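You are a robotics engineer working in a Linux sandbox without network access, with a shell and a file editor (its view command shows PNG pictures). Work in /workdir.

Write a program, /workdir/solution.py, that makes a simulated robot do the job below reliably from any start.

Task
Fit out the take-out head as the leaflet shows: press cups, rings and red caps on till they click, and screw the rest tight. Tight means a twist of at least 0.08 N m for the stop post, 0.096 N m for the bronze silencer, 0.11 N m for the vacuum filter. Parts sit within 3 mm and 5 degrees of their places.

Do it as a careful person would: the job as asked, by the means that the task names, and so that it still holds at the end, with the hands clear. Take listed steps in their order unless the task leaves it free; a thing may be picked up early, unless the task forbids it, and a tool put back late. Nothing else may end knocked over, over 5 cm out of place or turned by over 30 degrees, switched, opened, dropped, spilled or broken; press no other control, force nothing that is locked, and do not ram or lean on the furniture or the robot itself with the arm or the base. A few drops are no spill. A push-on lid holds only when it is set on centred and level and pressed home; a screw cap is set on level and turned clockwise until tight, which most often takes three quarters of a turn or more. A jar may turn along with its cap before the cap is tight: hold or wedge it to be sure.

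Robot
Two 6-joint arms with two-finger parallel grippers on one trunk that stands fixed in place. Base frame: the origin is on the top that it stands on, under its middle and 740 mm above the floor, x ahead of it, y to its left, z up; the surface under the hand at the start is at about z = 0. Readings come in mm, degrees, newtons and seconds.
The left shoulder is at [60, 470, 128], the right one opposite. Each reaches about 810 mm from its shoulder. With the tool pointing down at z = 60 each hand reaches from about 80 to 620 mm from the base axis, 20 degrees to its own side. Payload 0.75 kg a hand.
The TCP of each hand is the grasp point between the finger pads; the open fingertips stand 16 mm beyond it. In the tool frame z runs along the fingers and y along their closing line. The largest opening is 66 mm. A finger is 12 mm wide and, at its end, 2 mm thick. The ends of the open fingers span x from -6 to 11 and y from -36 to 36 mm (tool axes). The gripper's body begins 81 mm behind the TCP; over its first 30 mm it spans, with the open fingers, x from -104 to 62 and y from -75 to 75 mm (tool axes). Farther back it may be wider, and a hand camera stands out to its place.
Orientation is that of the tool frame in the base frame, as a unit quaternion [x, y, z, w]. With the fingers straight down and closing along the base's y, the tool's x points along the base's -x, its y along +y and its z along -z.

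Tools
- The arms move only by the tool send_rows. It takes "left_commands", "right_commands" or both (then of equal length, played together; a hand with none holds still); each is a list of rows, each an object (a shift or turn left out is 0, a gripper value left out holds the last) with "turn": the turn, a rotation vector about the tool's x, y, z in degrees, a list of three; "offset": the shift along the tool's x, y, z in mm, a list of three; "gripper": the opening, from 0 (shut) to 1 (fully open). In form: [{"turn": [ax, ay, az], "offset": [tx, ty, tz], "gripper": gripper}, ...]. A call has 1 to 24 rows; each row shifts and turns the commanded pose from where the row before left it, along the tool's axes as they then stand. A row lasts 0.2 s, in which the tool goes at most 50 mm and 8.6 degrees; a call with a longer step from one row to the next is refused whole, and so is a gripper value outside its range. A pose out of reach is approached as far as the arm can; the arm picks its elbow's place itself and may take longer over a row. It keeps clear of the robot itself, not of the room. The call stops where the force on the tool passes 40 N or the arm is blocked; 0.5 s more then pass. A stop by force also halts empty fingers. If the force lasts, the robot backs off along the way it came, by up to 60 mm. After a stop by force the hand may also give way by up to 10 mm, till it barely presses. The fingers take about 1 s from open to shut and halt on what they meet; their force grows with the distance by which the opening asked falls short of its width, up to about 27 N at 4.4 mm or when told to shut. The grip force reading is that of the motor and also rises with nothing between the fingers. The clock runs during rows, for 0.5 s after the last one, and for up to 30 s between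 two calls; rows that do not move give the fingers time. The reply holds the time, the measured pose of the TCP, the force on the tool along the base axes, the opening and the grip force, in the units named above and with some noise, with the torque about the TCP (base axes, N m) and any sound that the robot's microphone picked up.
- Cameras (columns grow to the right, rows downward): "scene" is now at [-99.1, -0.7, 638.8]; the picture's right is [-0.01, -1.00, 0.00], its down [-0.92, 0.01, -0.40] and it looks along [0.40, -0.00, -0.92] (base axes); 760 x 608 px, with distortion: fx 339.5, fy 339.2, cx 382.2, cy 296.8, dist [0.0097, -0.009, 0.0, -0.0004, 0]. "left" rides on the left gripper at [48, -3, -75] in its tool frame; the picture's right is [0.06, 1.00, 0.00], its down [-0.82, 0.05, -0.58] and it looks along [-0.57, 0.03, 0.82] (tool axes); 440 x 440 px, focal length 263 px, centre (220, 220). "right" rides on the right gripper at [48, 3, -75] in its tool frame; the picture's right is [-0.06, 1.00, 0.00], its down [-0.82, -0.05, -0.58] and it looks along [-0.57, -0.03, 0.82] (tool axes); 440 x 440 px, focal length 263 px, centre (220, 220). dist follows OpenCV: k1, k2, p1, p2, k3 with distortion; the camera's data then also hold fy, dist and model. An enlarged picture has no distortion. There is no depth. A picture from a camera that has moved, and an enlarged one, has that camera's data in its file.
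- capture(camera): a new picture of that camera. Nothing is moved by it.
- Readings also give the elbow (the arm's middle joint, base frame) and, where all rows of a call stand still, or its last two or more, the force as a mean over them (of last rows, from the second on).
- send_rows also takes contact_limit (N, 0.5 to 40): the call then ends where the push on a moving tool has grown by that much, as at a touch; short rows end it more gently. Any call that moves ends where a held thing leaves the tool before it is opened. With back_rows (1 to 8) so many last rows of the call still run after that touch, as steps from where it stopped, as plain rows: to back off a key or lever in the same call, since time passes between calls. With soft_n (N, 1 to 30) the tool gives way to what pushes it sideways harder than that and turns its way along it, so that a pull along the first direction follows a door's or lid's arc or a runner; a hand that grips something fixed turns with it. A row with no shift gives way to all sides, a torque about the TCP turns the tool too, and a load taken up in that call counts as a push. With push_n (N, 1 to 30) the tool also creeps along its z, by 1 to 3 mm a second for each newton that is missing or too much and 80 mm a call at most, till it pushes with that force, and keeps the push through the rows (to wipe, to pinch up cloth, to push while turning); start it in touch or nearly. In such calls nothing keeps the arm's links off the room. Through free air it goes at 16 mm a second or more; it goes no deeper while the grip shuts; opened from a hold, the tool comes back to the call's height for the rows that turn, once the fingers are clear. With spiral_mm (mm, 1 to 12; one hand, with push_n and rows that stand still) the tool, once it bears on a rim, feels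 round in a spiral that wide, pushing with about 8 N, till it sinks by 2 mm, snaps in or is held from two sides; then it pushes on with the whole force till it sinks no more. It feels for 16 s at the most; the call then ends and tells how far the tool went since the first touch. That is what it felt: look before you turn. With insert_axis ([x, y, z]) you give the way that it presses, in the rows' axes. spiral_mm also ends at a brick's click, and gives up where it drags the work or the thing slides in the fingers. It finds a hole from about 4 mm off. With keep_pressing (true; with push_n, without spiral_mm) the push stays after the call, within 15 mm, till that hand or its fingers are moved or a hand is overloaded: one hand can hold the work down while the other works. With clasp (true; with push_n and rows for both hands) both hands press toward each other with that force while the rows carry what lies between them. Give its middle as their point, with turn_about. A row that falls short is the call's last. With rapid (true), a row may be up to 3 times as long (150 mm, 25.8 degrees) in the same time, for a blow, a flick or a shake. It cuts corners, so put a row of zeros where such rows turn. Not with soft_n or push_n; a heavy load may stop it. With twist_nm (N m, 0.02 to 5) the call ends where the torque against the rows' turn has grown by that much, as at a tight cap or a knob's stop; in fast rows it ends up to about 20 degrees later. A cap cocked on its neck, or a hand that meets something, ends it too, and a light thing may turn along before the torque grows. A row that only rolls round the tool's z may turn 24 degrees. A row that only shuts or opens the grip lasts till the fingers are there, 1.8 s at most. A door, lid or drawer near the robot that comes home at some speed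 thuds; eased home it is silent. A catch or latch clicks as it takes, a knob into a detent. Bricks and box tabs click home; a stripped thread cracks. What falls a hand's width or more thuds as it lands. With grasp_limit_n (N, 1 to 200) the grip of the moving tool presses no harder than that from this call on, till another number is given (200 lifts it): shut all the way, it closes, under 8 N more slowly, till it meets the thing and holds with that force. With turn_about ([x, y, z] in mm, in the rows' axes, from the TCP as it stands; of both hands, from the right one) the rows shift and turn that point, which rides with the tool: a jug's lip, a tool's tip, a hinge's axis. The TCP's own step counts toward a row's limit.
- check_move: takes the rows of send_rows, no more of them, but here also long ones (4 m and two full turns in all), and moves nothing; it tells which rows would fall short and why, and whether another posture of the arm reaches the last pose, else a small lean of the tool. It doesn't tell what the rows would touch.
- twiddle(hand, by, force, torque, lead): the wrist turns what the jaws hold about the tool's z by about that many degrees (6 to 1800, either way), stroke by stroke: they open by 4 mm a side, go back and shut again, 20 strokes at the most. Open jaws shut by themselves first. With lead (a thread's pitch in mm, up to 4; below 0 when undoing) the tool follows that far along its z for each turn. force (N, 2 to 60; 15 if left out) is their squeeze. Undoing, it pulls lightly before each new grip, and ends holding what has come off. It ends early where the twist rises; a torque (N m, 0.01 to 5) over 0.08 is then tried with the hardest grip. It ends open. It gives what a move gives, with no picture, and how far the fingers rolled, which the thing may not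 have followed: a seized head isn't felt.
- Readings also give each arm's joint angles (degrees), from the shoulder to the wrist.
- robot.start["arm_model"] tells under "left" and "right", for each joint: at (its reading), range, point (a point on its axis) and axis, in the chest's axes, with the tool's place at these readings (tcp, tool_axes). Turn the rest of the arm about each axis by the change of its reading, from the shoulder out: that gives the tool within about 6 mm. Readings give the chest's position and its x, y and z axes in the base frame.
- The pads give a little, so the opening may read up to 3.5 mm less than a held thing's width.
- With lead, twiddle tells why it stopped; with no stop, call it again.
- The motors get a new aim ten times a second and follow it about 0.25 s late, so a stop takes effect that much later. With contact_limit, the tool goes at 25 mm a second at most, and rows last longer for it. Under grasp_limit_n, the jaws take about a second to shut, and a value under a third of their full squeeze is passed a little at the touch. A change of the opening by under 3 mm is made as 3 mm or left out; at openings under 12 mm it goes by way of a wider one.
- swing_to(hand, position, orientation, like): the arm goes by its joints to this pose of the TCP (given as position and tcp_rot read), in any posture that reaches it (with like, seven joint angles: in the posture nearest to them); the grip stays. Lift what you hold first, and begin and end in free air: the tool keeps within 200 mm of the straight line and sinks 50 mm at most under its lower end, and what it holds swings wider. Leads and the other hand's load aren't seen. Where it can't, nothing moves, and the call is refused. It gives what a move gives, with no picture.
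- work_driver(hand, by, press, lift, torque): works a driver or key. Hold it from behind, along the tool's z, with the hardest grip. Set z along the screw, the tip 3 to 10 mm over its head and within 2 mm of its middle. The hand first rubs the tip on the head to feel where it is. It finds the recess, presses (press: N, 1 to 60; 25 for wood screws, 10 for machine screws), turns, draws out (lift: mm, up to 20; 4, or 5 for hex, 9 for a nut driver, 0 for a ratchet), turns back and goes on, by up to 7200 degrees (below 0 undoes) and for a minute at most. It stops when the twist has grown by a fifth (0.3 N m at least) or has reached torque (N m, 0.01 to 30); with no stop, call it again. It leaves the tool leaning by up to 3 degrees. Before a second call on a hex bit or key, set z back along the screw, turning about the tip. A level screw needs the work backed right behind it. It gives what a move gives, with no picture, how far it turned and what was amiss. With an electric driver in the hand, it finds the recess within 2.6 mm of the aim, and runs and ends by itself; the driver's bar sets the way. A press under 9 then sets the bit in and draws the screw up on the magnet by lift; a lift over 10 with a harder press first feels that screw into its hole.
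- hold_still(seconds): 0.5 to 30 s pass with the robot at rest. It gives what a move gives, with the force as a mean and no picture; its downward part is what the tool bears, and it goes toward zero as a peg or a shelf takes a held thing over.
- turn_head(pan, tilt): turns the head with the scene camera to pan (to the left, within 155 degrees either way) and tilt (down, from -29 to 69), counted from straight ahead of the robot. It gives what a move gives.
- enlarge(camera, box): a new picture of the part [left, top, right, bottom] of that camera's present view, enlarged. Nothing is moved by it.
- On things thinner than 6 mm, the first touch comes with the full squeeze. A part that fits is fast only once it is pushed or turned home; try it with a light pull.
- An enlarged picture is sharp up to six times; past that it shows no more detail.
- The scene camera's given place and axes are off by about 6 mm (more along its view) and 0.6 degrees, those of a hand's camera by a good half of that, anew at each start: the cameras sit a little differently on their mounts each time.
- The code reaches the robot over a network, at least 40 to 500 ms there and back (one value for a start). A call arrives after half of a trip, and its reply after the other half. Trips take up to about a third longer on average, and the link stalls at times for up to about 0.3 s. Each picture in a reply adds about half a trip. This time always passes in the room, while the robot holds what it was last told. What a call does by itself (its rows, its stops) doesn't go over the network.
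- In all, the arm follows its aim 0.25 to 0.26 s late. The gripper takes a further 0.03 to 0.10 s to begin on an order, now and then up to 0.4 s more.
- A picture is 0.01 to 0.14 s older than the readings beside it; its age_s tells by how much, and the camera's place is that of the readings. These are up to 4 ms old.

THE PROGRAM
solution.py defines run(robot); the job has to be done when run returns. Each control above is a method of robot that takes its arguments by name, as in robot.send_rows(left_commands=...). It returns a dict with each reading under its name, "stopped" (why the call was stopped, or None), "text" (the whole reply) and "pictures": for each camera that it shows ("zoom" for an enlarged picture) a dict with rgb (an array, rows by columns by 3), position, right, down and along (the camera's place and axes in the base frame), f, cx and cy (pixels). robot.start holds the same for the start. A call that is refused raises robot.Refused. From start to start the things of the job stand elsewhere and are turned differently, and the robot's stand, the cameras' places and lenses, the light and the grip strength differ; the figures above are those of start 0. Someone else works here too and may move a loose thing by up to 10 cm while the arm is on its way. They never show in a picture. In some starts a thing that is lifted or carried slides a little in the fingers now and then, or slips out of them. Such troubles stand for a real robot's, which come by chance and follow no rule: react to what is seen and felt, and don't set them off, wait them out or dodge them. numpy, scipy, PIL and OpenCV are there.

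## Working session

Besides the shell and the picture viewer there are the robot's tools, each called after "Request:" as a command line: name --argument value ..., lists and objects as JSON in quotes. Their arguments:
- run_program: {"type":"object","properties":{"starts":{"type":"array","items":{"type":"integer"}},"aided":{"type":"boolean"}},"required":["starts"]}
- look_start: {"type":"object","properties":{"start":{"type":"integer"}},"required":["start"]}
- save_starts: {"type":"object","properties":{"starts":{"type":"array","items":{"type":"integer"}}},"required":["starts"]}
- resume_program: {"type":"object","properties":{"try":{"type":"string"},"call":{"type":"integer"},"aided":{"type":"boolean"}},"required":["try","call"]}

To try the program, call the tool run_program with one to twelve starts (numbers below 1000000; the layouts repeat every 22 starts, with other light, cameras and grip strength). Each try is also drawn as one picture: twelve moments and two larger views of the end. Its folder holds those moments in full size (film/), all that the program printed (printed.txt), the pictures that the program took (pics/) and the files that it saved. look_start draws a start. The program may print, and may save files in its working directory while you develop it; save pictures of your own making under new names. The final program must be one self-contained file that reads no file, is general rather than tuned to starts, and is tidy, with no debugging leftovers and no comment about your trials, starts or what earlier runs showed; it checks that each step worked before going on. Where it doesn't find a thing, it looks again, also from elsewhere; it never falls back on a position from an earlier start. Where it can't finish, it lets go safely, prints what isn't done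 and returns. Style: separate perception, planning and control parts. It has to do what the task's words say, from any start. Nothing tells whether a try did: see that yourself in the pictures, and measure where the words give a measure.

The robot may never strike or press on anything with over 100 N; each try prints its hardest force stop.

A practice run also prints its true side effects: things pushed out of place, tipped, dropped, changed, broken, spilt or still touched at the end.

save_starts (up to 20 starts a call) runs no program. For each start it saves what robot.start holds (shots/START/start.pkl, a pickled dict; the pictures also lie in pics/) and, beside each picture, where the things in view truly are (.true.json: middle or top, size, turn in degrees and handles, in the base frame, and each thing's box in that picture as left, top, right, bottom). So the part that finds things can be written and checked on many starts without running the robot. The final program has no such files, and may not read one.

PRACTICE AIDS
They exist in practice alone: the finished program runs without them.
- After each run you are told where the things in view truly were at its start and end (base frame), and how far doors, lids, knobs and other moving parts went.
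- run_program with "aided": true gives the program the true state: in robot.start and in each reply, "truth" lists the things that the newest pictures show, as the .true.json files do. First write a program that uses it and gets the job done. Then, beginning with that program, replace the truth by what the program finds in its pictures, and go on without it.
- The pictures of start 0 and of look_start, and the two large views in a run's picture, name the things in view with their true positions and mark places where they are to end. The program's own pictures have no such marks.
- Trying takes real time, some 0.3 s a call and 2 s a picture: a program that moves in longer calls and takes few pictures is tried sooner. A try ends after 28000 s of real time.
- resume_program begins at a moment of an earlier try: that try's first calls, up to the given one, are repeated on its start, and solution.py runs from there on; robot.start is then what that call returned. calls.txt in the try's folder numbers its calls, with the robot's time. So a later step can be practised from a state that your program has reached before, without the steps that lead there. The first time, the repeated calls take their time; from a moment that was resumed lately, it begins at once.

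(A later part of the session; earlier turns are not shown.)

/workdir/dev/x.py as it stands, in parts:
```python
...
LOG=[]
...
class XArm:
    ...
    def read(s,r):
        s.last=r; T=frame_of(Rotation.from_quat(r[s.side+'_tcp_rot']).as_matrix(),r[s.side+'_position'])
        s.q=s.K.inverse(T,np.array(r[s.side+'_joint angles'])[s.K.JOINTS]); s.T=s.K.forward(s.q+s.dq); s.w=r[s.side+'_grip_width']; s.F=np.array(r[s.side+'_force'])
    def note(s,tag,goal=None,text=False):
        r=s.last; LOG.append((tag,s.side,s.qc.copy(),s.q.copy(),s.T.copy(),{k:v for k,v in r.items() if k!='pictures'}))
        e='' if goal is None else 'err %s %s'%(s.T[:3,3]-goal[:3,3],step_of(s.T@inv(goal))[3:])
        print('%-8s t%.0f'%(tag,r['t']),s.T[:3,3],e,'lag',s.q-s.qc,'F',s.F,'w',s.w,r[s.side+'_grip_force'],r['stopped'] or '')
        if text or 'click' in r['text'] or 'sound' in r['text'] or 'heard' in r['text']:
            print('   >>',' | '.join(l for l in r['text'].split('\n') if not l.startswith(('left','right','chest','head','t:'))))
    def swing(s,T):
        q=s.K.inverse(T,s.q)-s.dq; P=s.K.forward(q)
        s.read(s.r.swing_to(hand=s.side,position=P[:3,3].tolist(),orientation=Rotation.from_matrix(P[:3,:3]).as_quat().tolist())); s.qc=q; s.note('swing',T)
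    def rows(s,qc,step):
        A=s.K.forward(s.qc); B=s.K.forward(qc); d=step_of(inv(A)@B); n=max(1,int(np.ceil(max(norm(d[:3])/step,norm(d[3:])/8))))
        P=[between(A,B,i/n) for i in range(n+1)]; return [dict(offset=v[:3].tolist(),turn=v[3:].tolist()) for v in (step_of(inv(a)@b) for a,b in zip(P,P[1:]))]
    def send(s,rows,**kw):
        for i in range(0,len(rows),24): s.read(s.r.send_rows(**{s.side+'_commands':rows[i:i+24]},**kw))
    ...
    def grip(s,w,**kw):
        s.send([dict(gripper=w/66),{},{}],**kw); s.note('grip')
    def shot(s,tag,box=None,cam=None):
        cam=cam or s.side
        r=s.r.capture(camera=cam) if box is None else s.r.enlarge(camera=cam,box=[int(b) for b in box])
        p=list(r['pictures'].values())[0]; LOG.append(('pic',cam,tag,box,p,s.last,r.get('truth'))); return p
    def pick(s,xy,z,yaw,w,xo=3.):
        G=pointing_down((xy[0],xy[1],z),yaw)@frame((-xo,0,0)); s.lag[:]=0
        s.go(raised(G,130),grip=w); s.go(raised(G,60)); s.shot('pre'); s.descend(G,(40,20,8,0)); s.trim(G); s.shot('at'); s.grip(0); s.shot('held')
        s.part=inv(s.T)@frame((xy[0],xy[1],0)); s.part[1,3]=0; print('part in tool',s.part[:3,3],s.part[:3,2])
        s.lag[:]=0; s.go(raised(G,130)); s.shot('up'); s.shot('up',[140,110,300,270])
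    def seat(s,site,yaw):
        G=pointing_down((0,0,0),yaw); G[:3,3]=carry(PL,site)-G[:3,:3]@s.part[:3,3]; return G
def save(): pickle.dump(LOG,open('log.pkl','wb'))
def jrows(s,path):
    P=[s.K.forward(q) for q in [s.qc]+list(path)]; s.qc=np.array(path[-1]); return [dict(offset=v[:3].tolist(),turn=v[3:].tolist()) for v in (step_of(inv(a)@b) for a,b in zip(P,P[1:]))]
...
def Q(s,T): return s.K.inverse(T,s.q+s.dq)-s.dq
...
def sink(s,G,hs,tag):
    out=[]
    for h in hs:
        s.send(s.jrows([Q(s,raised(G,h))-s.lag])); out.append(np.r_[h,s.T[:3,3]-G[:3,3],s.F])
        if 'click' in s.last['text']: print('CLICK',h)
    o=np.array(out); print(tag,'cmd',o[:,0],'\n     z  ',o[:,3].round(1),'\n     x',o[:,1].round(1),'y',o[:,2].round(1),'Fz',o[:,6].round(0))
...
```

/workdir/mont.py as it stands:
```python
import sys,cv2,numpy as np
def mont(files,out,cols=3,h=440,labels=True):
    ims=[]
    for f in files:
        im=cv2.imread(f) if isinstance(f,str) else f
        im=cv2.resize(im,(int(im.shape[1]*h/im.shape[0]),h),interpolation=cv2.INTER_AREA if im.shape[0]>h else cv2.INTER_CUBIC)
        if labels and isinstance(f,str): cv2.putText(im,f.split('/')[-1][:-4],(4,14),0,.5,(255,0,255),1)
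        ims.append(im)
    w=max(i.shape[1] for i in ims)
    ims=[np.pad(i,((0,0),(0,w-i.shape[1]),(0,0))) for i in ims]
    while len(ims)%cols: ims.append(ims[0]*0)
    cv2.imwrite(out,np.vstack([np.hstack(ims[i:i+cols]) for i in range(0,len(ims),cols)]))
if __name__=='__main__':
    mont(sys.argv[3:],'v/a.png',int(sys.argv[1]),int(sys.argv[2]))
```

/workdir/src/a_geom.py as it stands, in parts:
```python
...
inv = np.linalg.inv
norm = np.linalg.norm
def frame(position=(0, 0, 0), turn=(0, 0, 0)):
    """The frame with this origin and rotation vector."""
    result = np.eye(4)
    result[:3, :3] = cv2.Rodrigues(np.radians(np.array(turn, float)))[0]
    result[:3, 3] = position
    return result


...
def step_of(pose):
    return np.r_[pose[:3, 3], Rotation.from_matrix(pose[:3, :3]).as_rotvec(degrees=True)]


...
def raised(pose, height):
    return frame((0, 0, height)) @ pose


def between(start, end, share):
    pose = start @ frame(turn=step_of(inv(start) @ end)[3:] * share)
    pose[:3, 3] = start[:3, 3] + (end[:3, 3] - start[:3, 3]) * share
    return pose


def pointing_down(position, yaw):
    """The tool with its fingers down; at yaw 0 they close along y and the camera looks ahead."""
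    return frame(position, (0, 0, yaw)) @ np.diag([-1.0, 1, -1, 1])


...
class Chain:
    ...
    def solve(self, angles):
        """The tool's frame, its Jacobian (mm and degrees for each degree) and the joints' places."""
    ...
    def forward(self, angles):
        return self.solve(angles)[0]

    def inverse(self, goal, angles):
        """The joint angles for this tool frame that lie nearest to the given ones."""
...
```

```bash
cd /workdir && cat >> dev/x.py <<'E'
def lagm(s,q,d):
    r=np.hypot(*(s.K.forward(q)[:2,3]-s.K.shoulder[:2]))
    plus=np.array([-.1,-.2+.0012*(r-172),-.1,-.24,-.3,-.2]); minus=np.array([.06,min(2.3,.95+.0048*(r-172)),.87+max(0,r-400)*.0017,.22,.28,.07])
    return np.where(d>0,plus,minus)
def follow(s,qs,grip=None,**kw):
    if not hasattr(s,'dirs'): s.dirs=np.ones(6); s.drift=np.zeros(6)
    aims=[]; q0=s.q
    for i,q in enumerate(qs):
        d=np.where(abs(q-q0)>.02,np.sign(q-q0),s.dirs)
        if i==0 and (d!=s.dirs)[1:3].any(): aims.append(s.qc+.85*(lagm(s,q0,s.dirs)-lagm(s,q0,d)))
        s.dirs=d; aims.append(q-lagm(s,q,d)-s.drift); q0=q
    rows=[]
    for a in aims: rows+=s.rows(a,45); s.qc=a
    if grip is not None: rows[0]['gripper']=grip/66
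    s.send(rows,**kw)
def move(s,T,step=30,tag='move',grip=None):
    d=step_of(inv(s.T)@T); n=max(1,int(np.ceil(max(norm(d[:3])/step,norm(d[3:])/7)))); qs=[]; q=s.q+s.dq
    for i in range(n): q=s.K.inverse(between(s.T,T,(i+1)/n),q); qs.append(q-s.dq)
    follow(s,qs,grip)
    if tag: s.note(tag,T)
def settle(s,G,tol=.5,n=6,h=20):
    q=Q(s,G); up=Q(s,raised(G,h))-q+[.4,-.6,0,.8,.5,1.]; D=[]
    for i in range(n):
        if s.T[2,3]<G[2,3]+h-5: move(s,raised(G,h*.6),4,None)
        follow(s,[q+up*k for k in [1.15,1,.7,.45,.25,.12,.04,0]]); D.append(s.q-s.qc-lagm(s,q,s.dirs)); s.drift=np.mean(D[-2:],0); e=s.T[:3,3]-G[:3,3]
        if norm(e[:2])<tol and abs(e[2])<1.5: break
    s.lag=s.q-s.qc; print('settle',e,i,'drift',s.drift)
def pick3(s,name,near,z,yaw,w,xo=1.,**kw):
    xy=near
    for i in range(4):
        move(s,pointing_down((*xy,135),yaw),grip=w,tag=None); move(s,pointing_down((*xy,z+60),yaw),tag=None); s.shot('pre',cam='scene'); tr=LOG[-1][6]; s.shot('pre '+name); tr=list(tr)+list(LOG[-1][6])
        new=min([t['centre'][:2] for t in tr if name in t['name']],key=lambda c:norm(np.subtract(c,xy)))
        if norm(np.subtract(new,xy))<2: break
        xy=new; move(s,raised(s.T,60),tag=None)
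    G=pointing_down((*xy,z),yaw)@frame((-xo,0,0)); settle(s,G,.8,h=30); s.shot('at '+name); s.grip(0,**kw)
    s.part=inv(s.T)@frame((*xy,0)); s.part[1,3]=0; print(name,'part in tool',s.part[:3,3],s.part[:3,2])
    move(s,raised(G,10),4,'lift10'); move(s,raised(G,135-z),tag=None); s.shot('up '+name); s.shot('up '+name,[120,110,320,310])
def shove(s,G,Fs,tag):
    out=[]
    for F in Fs:
        H=G.copy(); H[2,3]=s.T[2,3]; q=Q(s,H); J=s.K.solve(q)[1]; tau=-np.degrees(J[2])/1000*F
        s.send(s.jrows([q-s.lag+np.degrees([0,tau[1]/125,tau[2]/190*.7,0,0,0])])); out.append(np.r_[F,s.T[:3,3]-G[:3,3],s.F])
        t=[l for l in s.last['text'].split('\n') if not l.startswith(('left','right','chest','head','t:','stops so','truth'))]
        if t: print('   F',F,t)
    o=np.array(out); print(tag,'cmd',o[:,0],'\n     z  ',o[:,3].round(1),'\n     x',o[:,1].round(1),'y',o[:,2].round(1),'Fz',o[:,6].round(0))
def put(s,name,site,yaw,entry,Fs):
    G=s.seat(site,yaw); move(s,raised(G,135-G[2,3]),tag=None); move(s,raised(G,entry+35),tag=None); s.shot('over '+name); s.shot('over '+name,[120,110,320,310])
    settle(s,raised(G,entry+2),.4); s.sink(G,np.arange(entry,max(entry-9,-3),-2.),name+' sink'); s.shot('in '+name,[120,110,320,310]); shove(s,G,Fs,name+' shove'); s.shot('in2 '+name,[120,110,320,310]); return G
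def leave(s,G,w,name):
    H=G.copy(); H[2,3]=s.T[2,3]; s.send(s.jrows([Q(s,H)-s.lag-[0,.5,.2,0,0,0]])); s.grip(w); move(s,raised(G,30),8,'leave'); s.shot('after '+name); s.shot('after '+name,[120,60,320,260]); move(s,raised(G,135-G[2,3]),tag=None)
E
cat > dev/e9.py <<'E'
def run(robot):
  try:
    L=XArm(robot,'left'); R=XArm(robot,'right')
    L.swing(pointing_down((220,266,200),-60))
    pick3(L,'cup',(220,266),21,-60,38)
    G=put(L,'cup',(-28,34,39),-60,11,[4,8,12,16,20,24,28]); leave(L,G,36,'cup')
    pick3(L,'cap',(135,289),24,-60,30)
    G=put(L,'cap',(36,22,32),-60,11,[4,8,12,16,20,24,28]); leave(L,G,30,'cap')
    move(L,pointing_down((250,400,200),-20))
    R.swing(pointing_down((249,-194,200),60))
    pick3(R,'ring',(249,-194),34,60,54)
    G=put(R,'ring',(-28,-34,32),60,7,[4,8,12,16,20,24,28]); leave(R,G,52,'ring')
    pick3(R,'silencer',(62,-264),29,60,36)
    G=put(R,'silencer',(36,-72,32),60,8,[4,6])
    R.read(robot.twiddle(hand='right',by=720,force=15,torque=0.12,lead=1.0)); R.note('twiddle',G,True); R.shot('tw')
    R.send([dict(offset=[0,0,-20])]*4); R.note('up'); R.shot('after'); R.shot('after',[110,40,330,260])
  finally: save()
E
cat src/a_geom.py dev/x.py dev/e9.py > solution.py
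```

```text
(no output)
```

Request:
run_program --starts '[2]' --aided true

```text
start 2: the program crashed; ended at 30 s after 32 calls; force stops 1, the hardest at 44 N; side effects: to base is still touched; to cup2 is still touched; picture: runs/013_start2/film.png
truly, at the start (base frame, mm): take-out head plate middle [171.0, 8.0, 25.0], turned -78.0 degrees; suction cup middle [202.0, 422.0, 13.0], turned -80.0 degrees; centring ring middle [126.0, -229.0, 18.0], turned -57.0 degrees; suction cup middle [210.0, 319.0, 13.0], turned -64.0 degrees; centring ring middle [51.0, -339.0, 18.0], turned -58.0 degrees; suction cup middle [220.0, 266.0, 13.0], turned -90.0 degrees; centring ring middle [249.0, -194.0, 18.0], turned -116.0 degrees; suction cup middle [300.0, 90.0, 13.0], turned -115.0 degrees; centring ring middle [244.0, -270.0, 18.0], turned -102.0 degrees; blanking cap middle [135.0, 289.0, 10.0], turned -109.0 degrees; stop post middle [70.0, 197.0, 21.0], turned -116.0 degrees; blanking cap middle [230.0, 187.0, 10.0], turned -123.0 degrees; stop post middle [101.0, 246.0, 21.0], turned -97.0 degrees; bronze silencer middle [62.0, -264.0, 19.0], turned -96.0 degrees; vacuum filter middle [75.0, 319.0, 20.0], turned -96.0 degrees; insulating tape middle [580.0, -520.0, 10.0], turned -90.0 degrees
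truly, at the end (base frame, mm): take-out head plate middle [171.0, 8.0, 25.0], turned -78.0 degrees; suction cup middle [202.0, 422.0, 13.0], turned -80.0 degrees; centring ring middle [126.0, -229.0, 18.0], turned -57.0 degrees; suction cup middle [210.0, 319.0, 13.0], turned -64.0 degrees; centring ring middle [51.0, -339.0, 18.0], turned -58.0 degrees; suction cup middle [136.0, 35.0, 52.0], turned -92.0 degrees; centring ring middle [249.0, -194.0, 18.0], turned -116.0 degrees; suction cup middle [300.0, 90.0, 13.0], turned -115.0 degrees; centring ring middle [244.0, -270.0, 18.0], turned -102.0 degrees; blanking cap middle [135.0, 289.0, 10.0], turned -109.0 degrees; stop post middle [70.0, 197.0, 21.0], turned -116.0 degrees; stop post middle [101.0, 246.0, 21.0], turned -97.0 degrees; bronze silencer middle [62.0, -264.0, 19.0], turned -96.0 degrees; vacuum filter middle [75.0, 319.0, 20.0], turned -96.0 degrees; insulating tape middle [580.0, -520.0, 10.0], turned -90.0 degrees; leaflet middle [467.0, 38.0, 133.0], turned -93.0 degrees
swing    t1 [222.16 265.64 194.54] err [ 2.16 -0.36 -5.46] [1.29 0.95 0.67] lag [-0.29  1.5  -0.26 -0.05  0.35  0.39] F [ 6.9 -8.8  3.7] w 65.9 0.1 
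settle [ 0.48 -0.12  0.59] 0 drift [-0.2  -0.1  -0.04  0.24  0.02 -0.57]
grip     t8 [220.68 265.22  21.09]  lag [-0.07 -0.08 -0.14  0.37  0.34 -0.37] F [ 0.3  0.1 10.9] w 12.4 25.3 
cup part in tool [ 1.01  0.   21.09] [ 0. -0. -1.]
lift10   t10 [220.53 264.58  29.65] err [ 0.03 -0.55 -1.35] [ 0.42 -0.08  0.36] lag [ 0.01  1.73  0.65  0.03 -0.26  0.19] F [ 0.6  0.5 -9.8] w 12.4 24.7 
settle [ 0.16  0.1  -1.25] 0 drift [-0.05  0.16 -0.2  -0.16  0.22  0.02]
cup sink cmd [11.  9.  7.  5.  3.] 
     z   [11.4 10.4 10.   9.8  9.5] 
     x [0.1 0.1 0.1 0.6 0.9] y [-0.4 -0.7 -1.2 -2.1 -2.7] Fz [ 4. 11. 13. 16. 18.]
   F 16 ['heard: snap']
   F 20 ['heard: pop', 'stopped in row 1 (left hand): the force on the tool passed its limit at 44 N (the readings are from after the stop); the commanded pose is now the measured one']
cup shove cmd [ 4.  8. 12. 16. 20. 24. 28.] 
     z   [ 9.3  9.3  9.1 -1.1 -5.4 -5.8 -5.8] 
     x [ 1.3  1.2  1.2 -0.3 -0.6 -0.8 -0.8] y [-3.1 -3.  -2.8 -0.2  0.9  0.   0. ] Fz [10. 17. 22. 22. -3. 16. 20.]
Traceback (most recent call last):
  File "solution.py", line 250, in run
    G=put(L,'cup',(-28,34,39),-60,11,[4,8,12,16,20,24,28]); leave(L,G,36,'cup')
                                                            ~~~~~^^^^^^^^^^^^^^
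  File "solution.py", line 244, in leave
    H=G.copy(); H[2,3]=s.T[2,3]; s.send(s.jrows([Q(s,H)-s.lag-[0,.5,.2,0,0,0]])); s.grip(w); move(s,raised(G,30),8,'leave'); s.shot('after '+name); s.shot('after '+name,[120,60,320,260]); move(s,raised(G,135-G[2,3]),tag=None)
                                 ~~~~~~^^^^^^^^^^^^^^^^^^^^^^^^^^^^^^^^^^^^^^^^^
  File "solution.py", line 138, in send
    for i in range(0,len(rows),24): s.read(s.r.send_rows(**{s.side+'_commands':rows[i:i+24]},**kw))
                                           ~~~~~~~~~~~~~^^^^^^^^^^^^^^^^^^^^^^^^^^^^^^^^^^^^^^^^^^
Refused: row 1 steps farther than a row can; nothing moved
```

```bash
cd /workdir && cut -c1-200 runs/013_start2/printed.txt | head -42; P=runs/013_start2/pics; python mont.py 6 290 $(ls $P/*zoom.png)
```

```text
swing    t1 [222.16 265.64 194.54] err [ 2.16 -0.36 -5.46] [1.29 0.95 0.67] lag [-0.29  1.5  -0.26 -0.05  0.35  0.39] F [ 6.9 -8.8  3.7] w 65.9 0.1 
settle [ 0.48 -0.12  0.59] 0 drift [-0.2  -0.1  -0.04  0.24  0.02 -0.57]
grip     t8 [220.68 265.22  21.09]  lag [-0.07 -0.08 -0.14  0.37  0.34 -0.37] F [ 0.3  0.1 10.9] w 12.4 25.3 
cup part in tool [ 1.01  0.   21.09] [ 0. -0. -1.]
lift10   t10 [220.53 264.58  29.65] err [ 0.03 -0.55 -1.35] [ 0.42 -0.08  0.36] lag [ 0.01  1.73  0.65  0.03 -0.26  0.19] F [ 0.6  0.5 -9.8] w 12.4 24.7 
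settle [ 0.16  0.1  -1.25] 0 drift [-0.05  0.16 -0.2  -0.16  0.22  0.02]
cup sink cmd [11.  9.  7.  5.  3.] 
     z   [11.4 10.4 10.   9.8  9.5] 
     x [0.1 0.1 0.1 0.6 0.9] y [-0.4 -0.7 -1.2 -2.1 -2.7] Fz [ 4. 11. 13. 16. 18.]
   F 16 ['heard: snap']
   F 20 ['heard: pop', 'stopped in row 1 (left hand): the force on the tool passed its limit at 44 N (the readings are from after the stop); the commanded pose is now the measured one']
cup shove cmd [ 4.  8. 12. 16. 20. 24. 28.] 
     z   [ 9.3  9.3  9.1 -1.1 -5.4 -5.8 -5.8] 
     x [ 1.3  1.2  1.2 -0.3 -0.6 -0.8 -0.8] y [-3.1 -3.  -2.8 -0.2  0.9  0.   0. ] Fz [10. 17. 22. 22. -3. 16. 20.]
Traceback (most recent call last):
  File "solution.py", line 250, in run
    G=put(L,'cup',(-28,34,39),-60,11,[4,8,12,16,20,24,28]); leave(L,G,36,'cup')
                                                            ~~~~~^^^^^^^^^^^^^^
  File "solution.py", line 244, in leave
    H=G.copy(); H[2,3]=s.T[2,3]; s.send(s.jrows([Q(s,H)-s.lag-[0,.5,.2,0,0,0]])); s.grip(w); move(s,raised(G,30),8,'leave'); s.shot('after '+name); s.shot('after '+name,[120,60,320,260]); move(s,raise
                                 ~~~~~~^^^^^^^^^^^^^^^^^^^^^^^^^^^^^^^^^^^^^^^^^
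  File "solution.py", line 138, in send
    for i in range(0,len(rows),24): s.read(s.r.send_rows(**{s.side+'_commands':rows[i:i+24]},**kw))
                                           ~~~~~~~~~~~~~^^^^^^^^^^^^^^^^^^^^^^^^^^^^^^^^^^^^^^^^^^
Refused: row 1 steps farther than a row can; nothing moved
```

View /workdir/v/a.png

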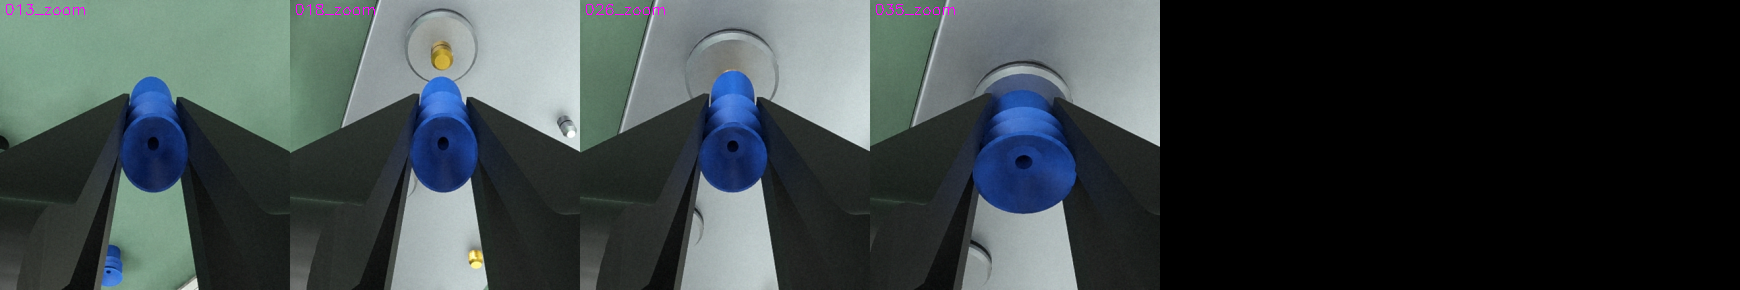

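```bash
cd /workdir && cat >> dev/x.py <<'E'
def heard(s): return [l for l in s.last['text'].split('\n') if not l.startswith(('left','right','chest','head ','t:','stops so','truth'))]
def shove(s,G,Fs,tag,step=2.5):
    out=[]
    for F in Fs:
        H=G.copy(); H[2,3]=s.T[2,3]-(step if F<=0 else 1); q=Q(s,H); J=s.K.solve(q)[1]; tau=-np.degrees(J[2])/1000*F
        a=q-s.lag+np.degrees([0,tau[1]/125,tau[2]/190*.7,0,0,0]); s.send(s.rows(a,10)); s.qc=a; out.append(np.r_[F,s.T[:3,3]-G[:3,3],s.F,s.w])
        t=heard(s)
        if s.last['stopped']: s.qc=s.q.copy()
        if t: print('   F',F,t); break
    o=np.array(out); print(tag,'cmd',o[:,0],'\n     z  ',o[:,3].round(1),'\n     x',o[:,1].round(1),'y',o[:,2].round(1),'Fz',o[:,6].round(0),'w',o[-1,7])
def put(s,name,site,yaw,entry,Fs):
    G=s.seat(site,yaw); move(s,raised(G,135-G[2,3]),tag=None); move(s,raised(G,entry+35),tag=None); s.shot('over '+name); s.shot('over '+name,[120,110,320,310])
    settle(s,raised(G,entry+1.5),.4); shove(s,G,Fs,name+' shove'); s.shot('in2 '+name,[120,110,320,310]); return G
def leave(s,G,w,name):
    H=G.copy(); H[2,3]=s.T[2,3]; a=Q(s,H)-s.lag-[0,.8,.4,0,0,0]; s.send(s.rows(a,20)); s.qc=a; s.grip(w); move(s,raised(G,30),8,'leave'); s.shot('after '+name); s.shot('after '+name,[120,60,320,260]); move(s,raised(G,135-G[2,3]),tag=None)
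E
cat > dev/e9.py <<'E'
def run(robot):
  try:
    L=XArm(robot,'left'); R=XArm(robot,'right'); FS=[0,0,0,2,4,6,8,10,12,14,16,18,20,22,24,26]
    L.swing(pointing_down((220,266,200),-60))
    pick3(L,'cup',(220,266),21,-60,38,grasp_limit_n=4)
    for f in (8,14,200):
        L.grip(0,grasp_limit_n=f); L.shot('squash',[120,110,320,310])
    G=put(L,'cup',(-28,34,39),-60,11,FS); leave(L,G,36,'cup')
    pick3(L,'cap',(135,289),24,-60,30)
    G=put(L,'cap',(36,22,32),-60,11,FS); leave(L,G,30,'cap')
    move(L,pointing_down((250,400,200),-20),tag=None)
    R.swing(pointing_down((249,-194,200),60))
    pick3(R,'ring',(249,-194),34,60,54)
    G=put(R,'ring',(-28,-34,32),60,7,FS); leave(R,G,52,'ring')
    pick3(R,'silencer',(62,-264),29,60,36)
    G=put(R,'silencer',(36,-72,32),60,8,FS[:6])
    R.read(robot.twiddle(hand='right',by=720,force=15,torque=0.12,lead=1.0)); R.note('twiddle',G,True); R.shot('tw')
    R.send([dict(offset=[0,0,-20])]*4); R.note('up'); R.shot('after'); R.shot('after',[110,40,330,260])
  finally: save()
E
cat src/a_geom.py dev/x.py dev/e9.py > solution.py
```

```text
(no output)
```

Request:
run_program --starts '[2]' --aided true

```text
start 2: the program ran to its end; ended at 214 s after 156 calls; force stops 0; side effects: to silencer is still touched; picture: runs/014_start2/film.png
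truly, at the start (base frame, mm): take-out head plate middle [171.0, 8.0, 25.0], turned -78.0 degrees; suction cup middle [202.0, 422.0, 13.0], turned -80.0 degrees; centring ring middle [126.0, -229.0, 18.0], turned -57.0 degrees; suction cup middle [210.0, 319.0, 13.0], turned -64.0 degrees; centring ring middle [51.0, -339.0, 18.0], turned -58.0 degrees; suction cup middle [220.0, 266.0, 13.0], turned -90.0 degrees; centring ring middle [249.0, -194.0, 18.0], turned -116.0 degrees; suction cup middle [300.0, 90.0, 13.0], turned -115.0 degrees; centring ring middle [244.0, -270.0, 18.0], turned -102.0 degrees; blanking cap middle [135.0, 289.0, 10.0], turned -109.0 degrees; stop post middle [70.0, 197.0, 21.0], turned -116.0 degrees; blanking cap middle [230.0, 187.0, 10.0], turned -123.0 degrees; stop post middle [101.0, 246.0, 21.0], turned -97.0 degrees; bronze silencer middle [62.0, -264.0, 19.0], turned -96.0 degrees; vacuum filter middle [75.0, 319.0, 20.0], turned -96.0 degrees; insulating tape middle [580.0, -520.0, 10.0], turned -90.0 degrees
truly, at the end (base frame, mm): take-out head plate middle [174.0, -2.0, 60.0], turned -80.0 degrees; suction cup middle [202.0, 422.0, 13.0], turned -80.0 degrees; centring ring middle [126.0, -229.0, 18.0], turned -57.0 degrees; suction cup middle [210.0, 319.0, 13.0], turned -64.0 degrees; centring ring middle [51.0, -339.0, 18.0], turned -58.0 degrees; suction cup middle [140.0, 32.0, 76.0], turned -93.0 degrees; centring ring middle [151.0, -32.0, 93.0], turned -109.0 degrees; suction cup middle [300.0, 90.0, 13.0], turned -115.0 degrees; centring ring middle [244.0, -270.0, 18.0], turned -102.0 degrees; blanking cap middle [205.0, 30.0, 70.0], turned -112.0 degrees; stop post middle [70.0, 197.0, 21.0], turned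 -116.0 degrees; blanking cap middle [230.0, 187.0, 10.0], turned -123.0 degrees; stop post middle [101.0, 246.0, 21.0], turned -97.0 degrees; bronze silencer middle [220.0, -56.0, 107.0], turned 132.0 degrees; vacuum filter middle [75.0, 319.0, 20.0], turned -96.0 degrees; leaflet middle [467.0, 38.0, 133.0], turned -93.0 degrees
 Fz [ 4.  6.  5.  5. 16.] w 14.0
grip     t105 [201.54  36.3   56.06]  lag [ 0.02  1.05  0.26  0.18  0.15 -0.25] F [ 1.8 -5.   1.8] w 30.0 0.1 
leave    t106 [202.86  36.91  85.79] err [ 1.14  0.04 -0.29] [ 0.41 -0.05  0.06] lag [-0.08  2.59  0.72 -0.03 -0.2  -0.22] F [ 0.8  0.9 -7.2] w 30.0 0.1 
swing    t114 [ 250.75 -193.47  192.34] err [ 1.75  0.53 -7.66] [-0.96  0.94 -0.37] lag [-0.33  1.3   0.02  0.23  0.01  0.01] F [5.7 8.2 4.1] w 65.9 0.0 
settle [ 0.5  -0.39 -0.29] 0 drift [ 0.   -0.08  0.19 -0.23 -0.31  0.23]
grip     t120 [ 249.89 -193.72   32.94]  lag [ 0.05  0.12 -0.01  0.01  0.12  0.17] F [-1.  -3.7  3.8] w 37.8 24.6 
ring part in tool [ 0.65  0.   32.94] [ 0. -0. -1.]
lift10   t122 [ 249.39 -192.29   44.59] err [-0.11  0.85  0.59] [-0.01  0.23 -0.18] lag [ 0.05  1.79  0.77 -0.24 -0.3   0.33] F [-0.3 -1.6 -6.9] w 37.8 24.9 
settle [ 0.1  -0.15 -0.32] 1 drift [-0.03  0.12  0.    0.05 -0.01  0.03]
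   F 10 ['heard: snap']
ring shove cmd [ 0.  0.  0.  2.  4.  6.  8. 10.] 
     z   [ 4.6  2.8  1.3  0.9  0.8  0.8  0.1 -2.9] 
     x [0.6 0.2 0.3 0.4 0.5 0.8 0.5 0.3] y [0.7 1.  1.2 1.4 1.5 1.5 1.6 1.5] Fz [ 4.  5.  7. 11. 14. 15. 19. 20.] w 37.0
grip     t144 [151.69 -28.71  61.97]  lag [ 0.1   1.19  0.15 -0.01 -0.06  0.27] F [2.  4.8 0.8] w 51.8 0.1 
leave    t146 [151.11 -29.91  97.06] err [0.1  0.6  2.13] [0.27 0.08 0.16] lag [-0.02  2.25  0.8  -0.05 -0.23 -0.16] F [-0.9 -0.2 -6.9] w 51.8 0.1 
settle [-0.45  0.46  0.46] 1 drift [-0.27  0.04 -0.08  0.04  0.   -0.42]
grip     t161 [  61.83 -262.71   28.64]  lag [ 0.16  0.14 -0.26 -0.09  0.26  0.38] F [ 0.5 -0.3 10.9] w 19.7 24.5 
silencer part in tool [ 0.96  0.   28.64] [ 0.   -0.01 -1.  ]
lift10   t162 [  60.99 -262.87   39.18] err [-1.51  0.27  0.18] [-0.29  0.09 -0.18] lag [ 0.12  1.41  0.54 -0.09  0.01  0.08] F [ 0.2  0.1 -8.6] w 19.7 25.3 
settle [-0.23 -0.2  -0.16] 2 drift [ 0.04  0.16 -0.03  0.01 -0.15  0.17]
silencer shove cmd [0. 0. 0. 2. 4. 6.] 
     z   [6.8 4.4 3.2 3.2 3.1 3.1] 
     x [ 0.5  0.  -0.1 -0.1 -0.2 -0.2] y [-0.8 -0.2 -0.3 -0.3 -0.3 -0.3] Fz [ 5.  4. 11. 12. 17. 21.] w 19.7
twiddle  t211 [221.05 -56.99  63.77] err [-0.61 -2.88  3.13] [  -2.68   -1.92 -162.56] lag [ -0.36  -0.19  -1.87   1.17   2.91 162.04] F [0.8 6.7 5.1] w 20.0 14.4 the arm has no room for the strokes
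   >> fingers rolled: 143.0 | strokes: 5 | stopped: the arm has no room for the strokes
up       t213 [219.89 -59.32 117.06]  lag [ -0.45  -1.91  -9.72   1.36  15.49 161.97] F [ -1.3   2.5 -17. ] w 20.5 25.1
```

```bash
cd /workdir && cut -c1-200 runs/014_start2/printed.txt | head -36; P=runs/014_start2/pics; python mont.py 7 270 $(ls $P/*zoom.png)
```

```text
swing    t1 [222.46 265.85 194.53] err [ 2.46 -0.15 -5.47] [1.35 1.05 0.32] lag [-0.39  1.58 -0.33 -0.02  0.46 -0.07] F [ 6.9 -8.8  3.7] w 65.9 0.1 
settle [0.58 0.15 0.71] 0 drift [-0.11 -0.24  0.11 -0.02 -0.16 -0.04]
grip     t10 [220.3  266.88  19.84]  lag [ 0.09 -0.04  0.15 -0.21  0.17  0.28] F [0.  1.7 2.6] w 17.0 3.3 
cup part in tool [-0.69  0.   19.84] [ 0.  0. -1.]
lift10   t11 [220.5  264.04  29.51] err [ 0.   -1.09 -1.49] [0.25 0.3  0.11] lag [ 0.04  1.73  0.66 -0.15 -0.36  0.15] F [-0.4 -0.1 -9.1] w 17.0 2.9 
grip     t14 [220.91 264.55 135.72]  lag [ 0.08  1.34  0.63  0.04 -0.14  0.09] F [-1.2 -0.3 -6.9] w 15.1 6.4 
grip     t16 [220.92 264.64 136.52]  lag [0.06 1.28 0.53 0.04 0.03 0.08] F [-0.5 -1.2 -5.8] w 13.5 14.3 
grip     t18 [221.22 264.45 136.91]  lag [-0.04  1.29  0.44  0.15  0.06 -0.06] F [ 1.  -3.  -4.7] w 12.2 25.4 
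settle [ 0.48 -0.41  0.18] 5 drift [-0.04  0.03  0.05  0.08 -0.05 -0.08]
   F 12 ['heard: snap']
cup shove cmd [ 0.  0.  0.  2.  4.  6.  8. 10. 12.] 
     z   [12.1 11.4 10.8 10.3 10.3 10.2 10.1 10.   0.5] 
     x [0.9 0.8 0.4 0.1 0.  0.  0.  0.2 0. ] y [-0.  -0.  -0.5 -0.5 -0.7 -0.7 -0.7 -0.6 -0.3] Fz [12.  8.  8. 10. 17. 19. 22. 22. 14.] w 17.6
grip     t55 [136.98  34.99  59.39]  lag [ 0.06  1.21 -0.11 -0.04  0.41 -0.04] F [ 1.8 -5.3  1.3] w 35.9 0.0 
leave    t57 [136.26  35.13  88.55] err [ 0.06 -0.9  -0.29] [0.25 0.12 0.13] lag [-0.    2.61  0.51 -0.07  0.05  0.06] F [-0.2 -0.3 -7.5] w 35.9 0.1 
settle [0.22 0.45 0.96] 1 drift [-0.53 -0.09  0.04  0.2  -0.16 -0.71]
grip     t71 [135.31 288.98  24.08]  lag [-0.36 -0.27  0.06  0.29  0.07 -0.7 ] F [ 0.1 -2.2 10.4] w 14.0 25.0 
cap part in tool [ 0.16  0.   24.08] [ 0.  0. -1.]
lift10   t73 [135.77 288.05  33.77] err [ 0.27 -0.08 -0.23] [0.23 0.06 0.12] lag [-0.5   1.23  0.75 -0.09 -0.32 -0.51] F [  1.6  -0.4 -11.3] w 14.0 25.0 
settle [-0.35 -0.19  0.36] 4 drift [-0.08 -0.03  0.21 -0.07 -0.41 -0.08]
   F 4 ['heard: snap']
cap shove cmd [0. 0. 0. 2. 4.] 
     z   [10.8  8.7  6.2  1.6  0.1] 
     x [ 0.2  0.7  0.4  0.2 -0.5] y [-0.3 -0.1  0.1  0.5 -0.2] Fz [ 4.  6.  5.  5. 16.] w 14.0
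grip     t105 [201.54  36.3   56.06]  lag [ 0.02  1.05  0.26  0.18  0.15 -0.25] F [ 1.8 -5.   1.8] w 30.0 0.1 
leave    t106 [202.86  36.91  85.79] err [ 1.14  0.04 -0.29] [ 0.41 -0.05  0.06] lag [-0.08  2.59  0.72 -0.03 -0.2  -0.22] F [ 0.8  0.9 -7.2] w 30.0 0.1 
swing    t114 [ 250.75 -193.47  192.34] err [ 1.75  0.53 -7.66] [-0.96  0.94 -0.37] lag [-0.33  1.3   0.02  0.23  0.01  0.01] F [5.7 8.2 4.1] w 65.9 0.0 
settle [ 0.5  -0.39 -0.29] 0 drift [ 0.   -0.08  0.19 -0.23 -0.31  0.23]
grip     t120 [ 249.89 -193.72   32.94]  lag [ 0.05  0.12 -0.01  0.01  0.12  0.17] F [-1.  -3.7  3.8] w 37.8 24.6 
ring part in tool [ 0.65  0.   32.94] [ 0. -0. -1.]
lift10   t122 [ 249.39 -192.29   44.59] err [-0.11  0.85  0.59] [-0.01  0.23 -0.18] lag [ 0.05  1.79  0.77 -0.24 -0.3   0.33] F [-0.3 -1.6 -6.9] w 37.8 24.9 
settle [ 0.1  -0.15 -0.32] 1 drift [-0.03  0.12  0.    0.05 -0.01  0.03]
   F 10 ['heard: snap']
ring shove cmd [ 0.  0.  0.  2.  4.  6.  8. 10.] 
     z   [ 4.6  2.8  1.3  0.9  0.8  0.8  0.1 -2.9] 
     x [0.6 0.2 0.3 0.4 0.5 0.8 0.5 0.3] y [0.7 1.  1.2 1.4 1.5 1.5 1.6 1.5] Fz [ 4.  5.  7. 11. 14. 15. 19. 20.] w 37.0
```

View /workdir/v/a.png

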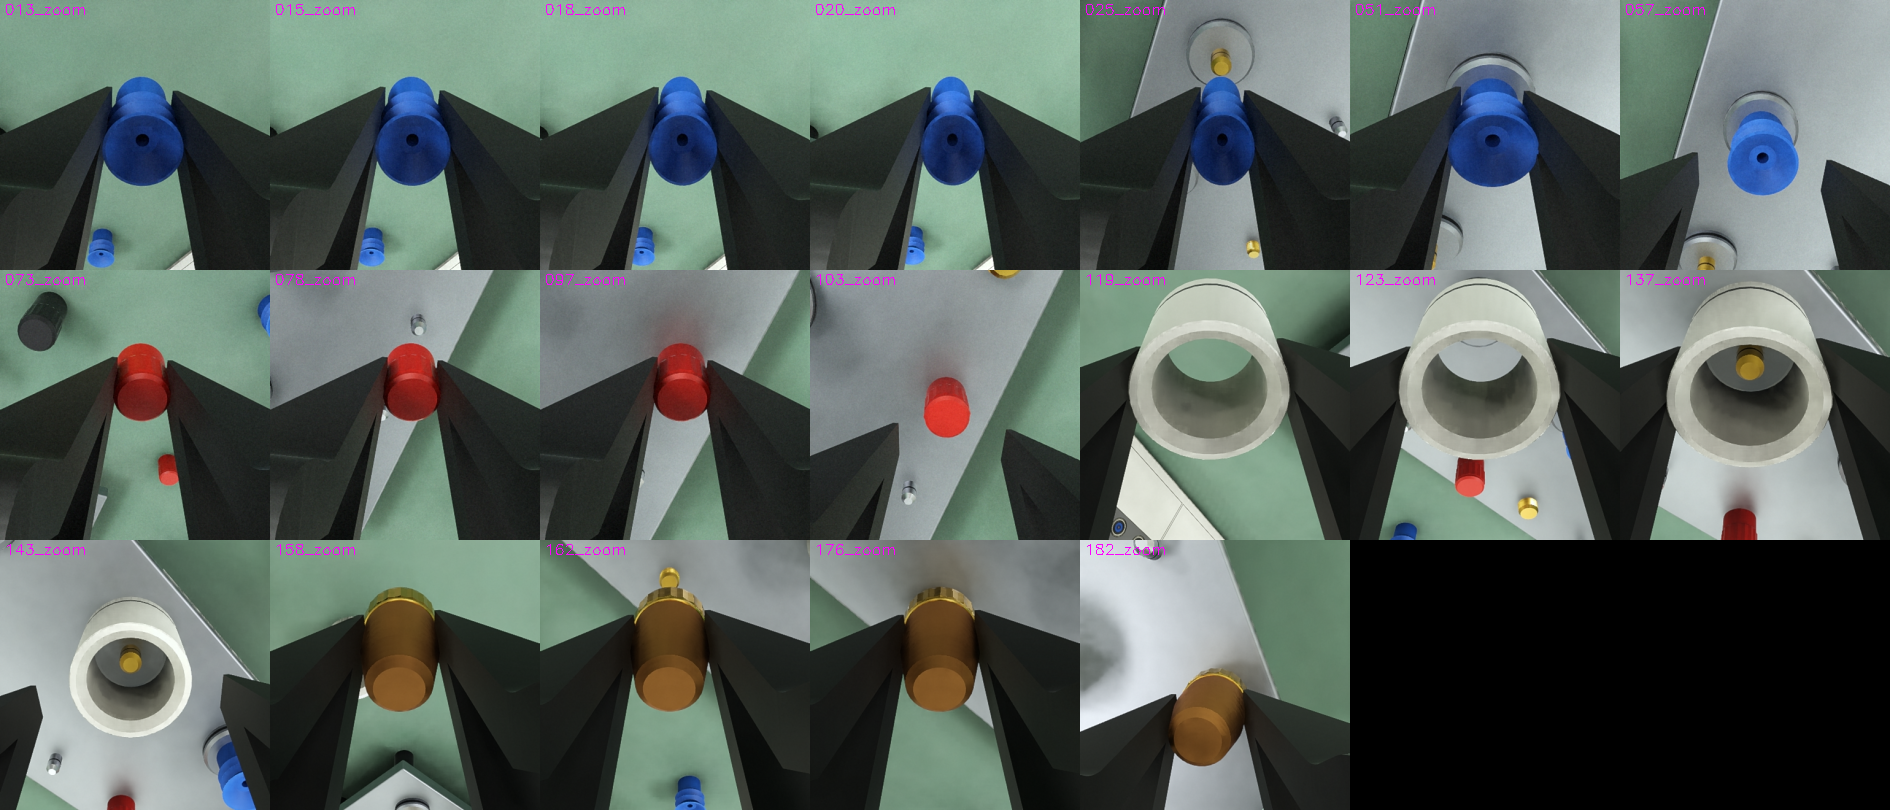

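```bash
cd /workdir && cat >> dev/x.py <<'E'
def screw(s,G,name,w,strokes,step=30,n=8):
    sg=np.sign(s.K.solve(s.q)[1][3:,5]@s.T[:3,2])
    for k in range(strokes):
        out=[]
        for i in range(n):
            H=s.K.forward(s.q+s.dq); H[:2,3]=G[:2,3]+0*H[:2,3]; 
            a=s.qc.copy(); a[5]+=sg*step; s.send(s.rows(a,10)+[{},{},{}]); s.qc=a; t=heard(s)
            tz=s.last[s.side+'_ft_torque'][2]; out.append([s.T[2,3]-G[2,3],*(s.T[:2,3]-G[:2,3]),tz*100,s.F[2],sg*(s.qc[5]-s.q[5]),s.w])
            if t: print(t)
        s.shot('scr',[120,110,320,310]); tr=[(t['centre'],t['yaw'],t['tilt']) for t in LOG[-1][6] if name in t['name'] or 'plate' in t['name']]
        o=np.array(out).T; print(name,k,'z',o[0].round(1),'xy',o[1:3,-1].round(1),'F',o[4,-1],'w',o[6,-1],'\n    tz',o[3],'lag',o[5].round(2),tr)
        s.grip(w); a=s.qc.copy(); a[5]-=sg*step*n; s.send(s.rows(a,10)); s.qc=a
        if k<strokes-1:
            H=G.copy(); H[2,3]=G[2,3]+o[0,-1]; settle(s,H,.6,h=8); s.grip(0); shove(s,G,[2],'')
E
sed -i 's/^def rows(s,qc,step):/XX/' dev/x.py
python - <<'E'
import re
s=open('/workdir/dev/x.py').read()
s=s.replace("""        A=s.K.forward(s.qc); B=s.K.forward(qc); d=step_of(inv(A)@B);""","""        if abs(qc[5]-s.qc[5])>9 and abs(qc-s.qc)[:5].max()<1e-6:
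            sg=np.sign(s.K.solve(s.q)[1][3:,5]@s.T[:3,2]); n=int(np.ceil(abs(qc[5]-s.qc[5])/20)); return [dict(turn=[0,0,float(sg*(qc[5]-s.qc[5])/n)])]*n
        A=s.K.forward(s.qc); B=s.K.forward(qc); d=step_of(inv(A)@B);""")
open('/workdir/dev/x.py','w').write(s)
E
cat > dev/e10.py <<'E'
def run(robot):
  try:
    L=XArm(robot,'left'); R=XArm(robot,'right'); FS=[0,0,0,0,2]
    R.swing(pointing_down((150,-264,200),60))
    pick3(R,'silencer',(62,-264),29,60,36,xo=0)
    move(R,pointing_down((200,-150,135),120),tag=None); move(R,pointing_down((200,-100,135),180),tag=None)
    G=put(R,'silencer',(36,-72,32),180,8,FS); print(R.q)
    screw(R,G,'silencer',30,5); move(R,raised(R.T,100),10,tag=None); move(R,pointing_down((250,-400,200),160),tag=None)
    L.swing(pointing_down((70,197,200),-80))
    pick3(L,'post',(70,197),29,-80,34,xo=0)
    move(L,pointing_down((150,150,135),-20),tag=None)
    G=put(L,'post',(36,124,32),50,8,FS); print(L.q)
    screw(L,G,'post',28,5); move(L,raised(L.T,100),10,tag=None)
  finally: save()
E
cat src/a_geom.py dev/x.py dev/e10.py > solution.py
```

```text
(no output)
```

Request:
run_program --starts '[2]' --aided true

```text
start 2: the program ran to its end; ended at 353 s after 228 calls; force stops 0; side effects: none; picture: runs/015_start2/film.png
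truly, at the start (base frame, mm): take-out head plate middle [171.0, 8.0, 25.0], turned -78.0 degrees; suction cup middle [202.0, 422.0, 13.0], turned -80.0 degrees; centring ring middle [126.0, -229.0, 18.0], turned -57.0 degrees; suction cup middle [210.0, 319.0, 13.0], turned -64.0 degrees; centring ring middle [51.0, -339.0, 18.0], turned -58.0 degrees; suction cup middle [220.0, 266.0, 13.0], turned -90.0 degrees; centring ring middle [249.0, -194.0, 18.0], turned -116.0 degrees; suction cup middle [300.0, 90.0, 13.0], turned -115.0 degrees; centring ring middle [244.0, -270.0, 18.0], turned -102.0 degrees; blanking cap middle [135.0, 289.0, 10.0], turned -109.0 degrees; stop post middle [70.0, 197.0, 21.0], turned -116.0 degrees; blanking cap middle [230.0, 187.0, 10.0], turned -123.0 degrees; stop post middle [101.0, 246.0, 21.0], turned -97.0 degrees; bronze silencer middle [62.0, -264.0, 19.0], turned -96.0 degrees; vacuum filter middle [75.0, 319.0, 20.0], turned -96.0 degrees; insulating tape middle [580.0, -520.0, 10.0], turned -90.0 degrees
truly, at the end (base frame, mm): take-out head plate middle [173.0, 6.0, 25.0], turned -77.0 degrees; suction cup middle [202.0, 422.0, 13.0], turned -80.0 degrees; centring ring middle [126.0, -229.0, 18.0], turned -57.0 degrees; suction cup middle [210.0, 319.0, 13.0], turned -64.0 degrees; centring ring middle [51.0, -339.0, 18.0], turned -58.0 degrees; suction cup middle [220.0, 266.0, 13.0], turned -90.0 degrees; centring ring middle [249.0, -194.0, 18.0], turned -116.0 degrees; suction cup middle [300.0, 90.0, 13.0], turned -115.0 degrees; centring ring middle [244.0, -270.0, 18.0], turned -102.0 degrees; blanking cap middle [135.0, 289.0, 10.0], turned -109.0 degrees; stop post middle [181.0, 135.0, 53.0], turned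 -58.0 degrees; blanking cap middle [230.0, 187.0, 10.0], turned -123.0 degrees; stop post middle [101.0, 246.0, 21.0], turned -97.0 degrees; bronze silencer middle [224.0, -56.0, 51.0], turned 35.0 degrees; vacuum filter middle [75.0, 319.0, 20.0], turned -96.0 degrees; leaflet middle [467.0, 38.0, 133.0], turned -93.0 degrees
0.05 -0.05  0.12 -0.05 -0.22  0.15]
grip     t257 [181.35 136.1   61.41]  lag [-0.2   0.09 -0.03  0.16 -0.1  -0.49] F [-1.8  1.7  4.2] w 17.6 25.2 
 cmd [2.] 
     z   [0.9] 
     x [1.2] y [-0.3] Fz [13.] w 17.6
post 1 z [0.8 0.7 0.6 0.5 0.4 0.3 0.2 0.1] xy [ 0.3 -0.4] F 11.7 w 17.6 
    tz [10. -1.  8.  9.  7.  7.  3.  0.] lag [ 0.29  0.41  0.59  0.3   0.23  0.28  0.38 -0.03] [([173.0, 6.0, 25.0], -78.0, 0), ([181.0, 135.0, 55.0], -104.0, 0), ([101.0, 246.0, 21.0], -97.0, 0)]
grip     t273 [180.75 137.24  57.62]  lag [-0.05  0.08 -0.06 -0.07  0.02  0.01] F [ 0.2 -1.3  4.4] w 27.5 0.0 
settle [-0.08  0.18 -0.01] 0 drift [-0.06 -0.02  0.09 -0.04 -0.12 -0.02]
grip     t281 [181.16 136.61  60.31]  lag [-0.1   0.03  0.01  0.04  0.01  0.03] F [-1.1  0.8  6.1] w 17.3 24.3 
 cmd [2.] 
     z   [-0.3] 
     x [1.] y [0.1] Fz [18.] w 17.6
post 2 z [-0.3 -0.2 -0.3 -0.4 -0.5 -0.6 -0.7 -1. ] xy [-0.1 -0.2] F 13.1 w 17.6 
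    tz [ 1.  1.  2.  4.  0. -1.  5. -2.] lag [-0.01  0.05  0.16  0.34  0.11  0.1   0.13  0.07] [([173.0, 6.0, 25.0], -77.0, 0), ([181.0, 135.0, 54.0], 21.0, 0), ([101.0, 246.0, 21.0], -97.0, 0)]
grip     t297 [180.14 137.67  56.12]  lag [-0.04  0.07  0.04  0.07  0.06  0.12] F [-0.7  0.1  4.1] w 27.5 0.1 
settle [ 0.59 -0.02  0.61] 0 drift [-0.15 -0.13  0.1  -0.04 -0.16  0.14]
grip     t305 [180.73 136.33  58.91]  lag [-0.08  0.03  0.08  0.19 -0.08 -0.3 ] F [-1.2  1.6  6.8] w 17.6 25.0 
 cmd [2.] 
     z   [-1.6] 
     x [0.6] y [-0.1] Fz [15.] w 17.6
post 3 z [-1.7 -1.8 -1.9 -1.7 -1.8 -1.9 -2.3 -2.4] xy [ 0.1 -0.5] F 14.0 w 17.6 
    tz [10.  4.  2.  8.  6.  4.  3.  2.] lag [ 0.36  0.29 -0.11  0.29  0.15  0.23  0.05  0.21] [([173.0, 6.0, 25.0], -77.0, 0), ([181.0, 135.0, 54.0], 139.0, 0), ([101.0, 246.0, 21.0], -97.0, 0)]
grip     t321 [180.12 137.88  54.13]  lag [-0.12  0.06  0.05  0.02  0.03 -0.15] F [-0.9  0.6  4.6] w 27.5 0.0 
settle [ 0.47 -0.22 -0.49] 0 drift [-0.1   0.05 -0.03 -0.28 -0.09  0.15]
grip     t330 [180.82 136.32  57.43]  lag [-0.07  0.08 -0.11 -0.05  0.16  0.19] F [-0.8  1.6  5.5] w 17.6 25.0 
 cmd [2.] 
     z   [-3.1] 
     x [0.7] y [-0.1] Fz [17.] w 17.6
post 4 z [-3.3 -3.4 -3.3 -3.4 -3.5 -3.6 -3.7 -3.4] xy [-1.9  0.2] F 14.1 w 17.6 
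    tz [ 1.  3.  4. 10.  2. 17. 23. 20.] lag [0.34 0.27 0.35 0.52 0.09 0.39 0.9  1.08] [([173.0, 6.0, 25.0], -77.0, 0), ([181.0, 135.0, 53.0], -59.0, 0), ([101.0, 246.0, 21.0], -97.0, 0)]
grip     t347 [178.53 136.68  57.19]  lag [ 0.08 -0.36 -0.27  0.13  0.5   1.21] F [-0.2 -0.5  0. ] w 27.5 0.1
```

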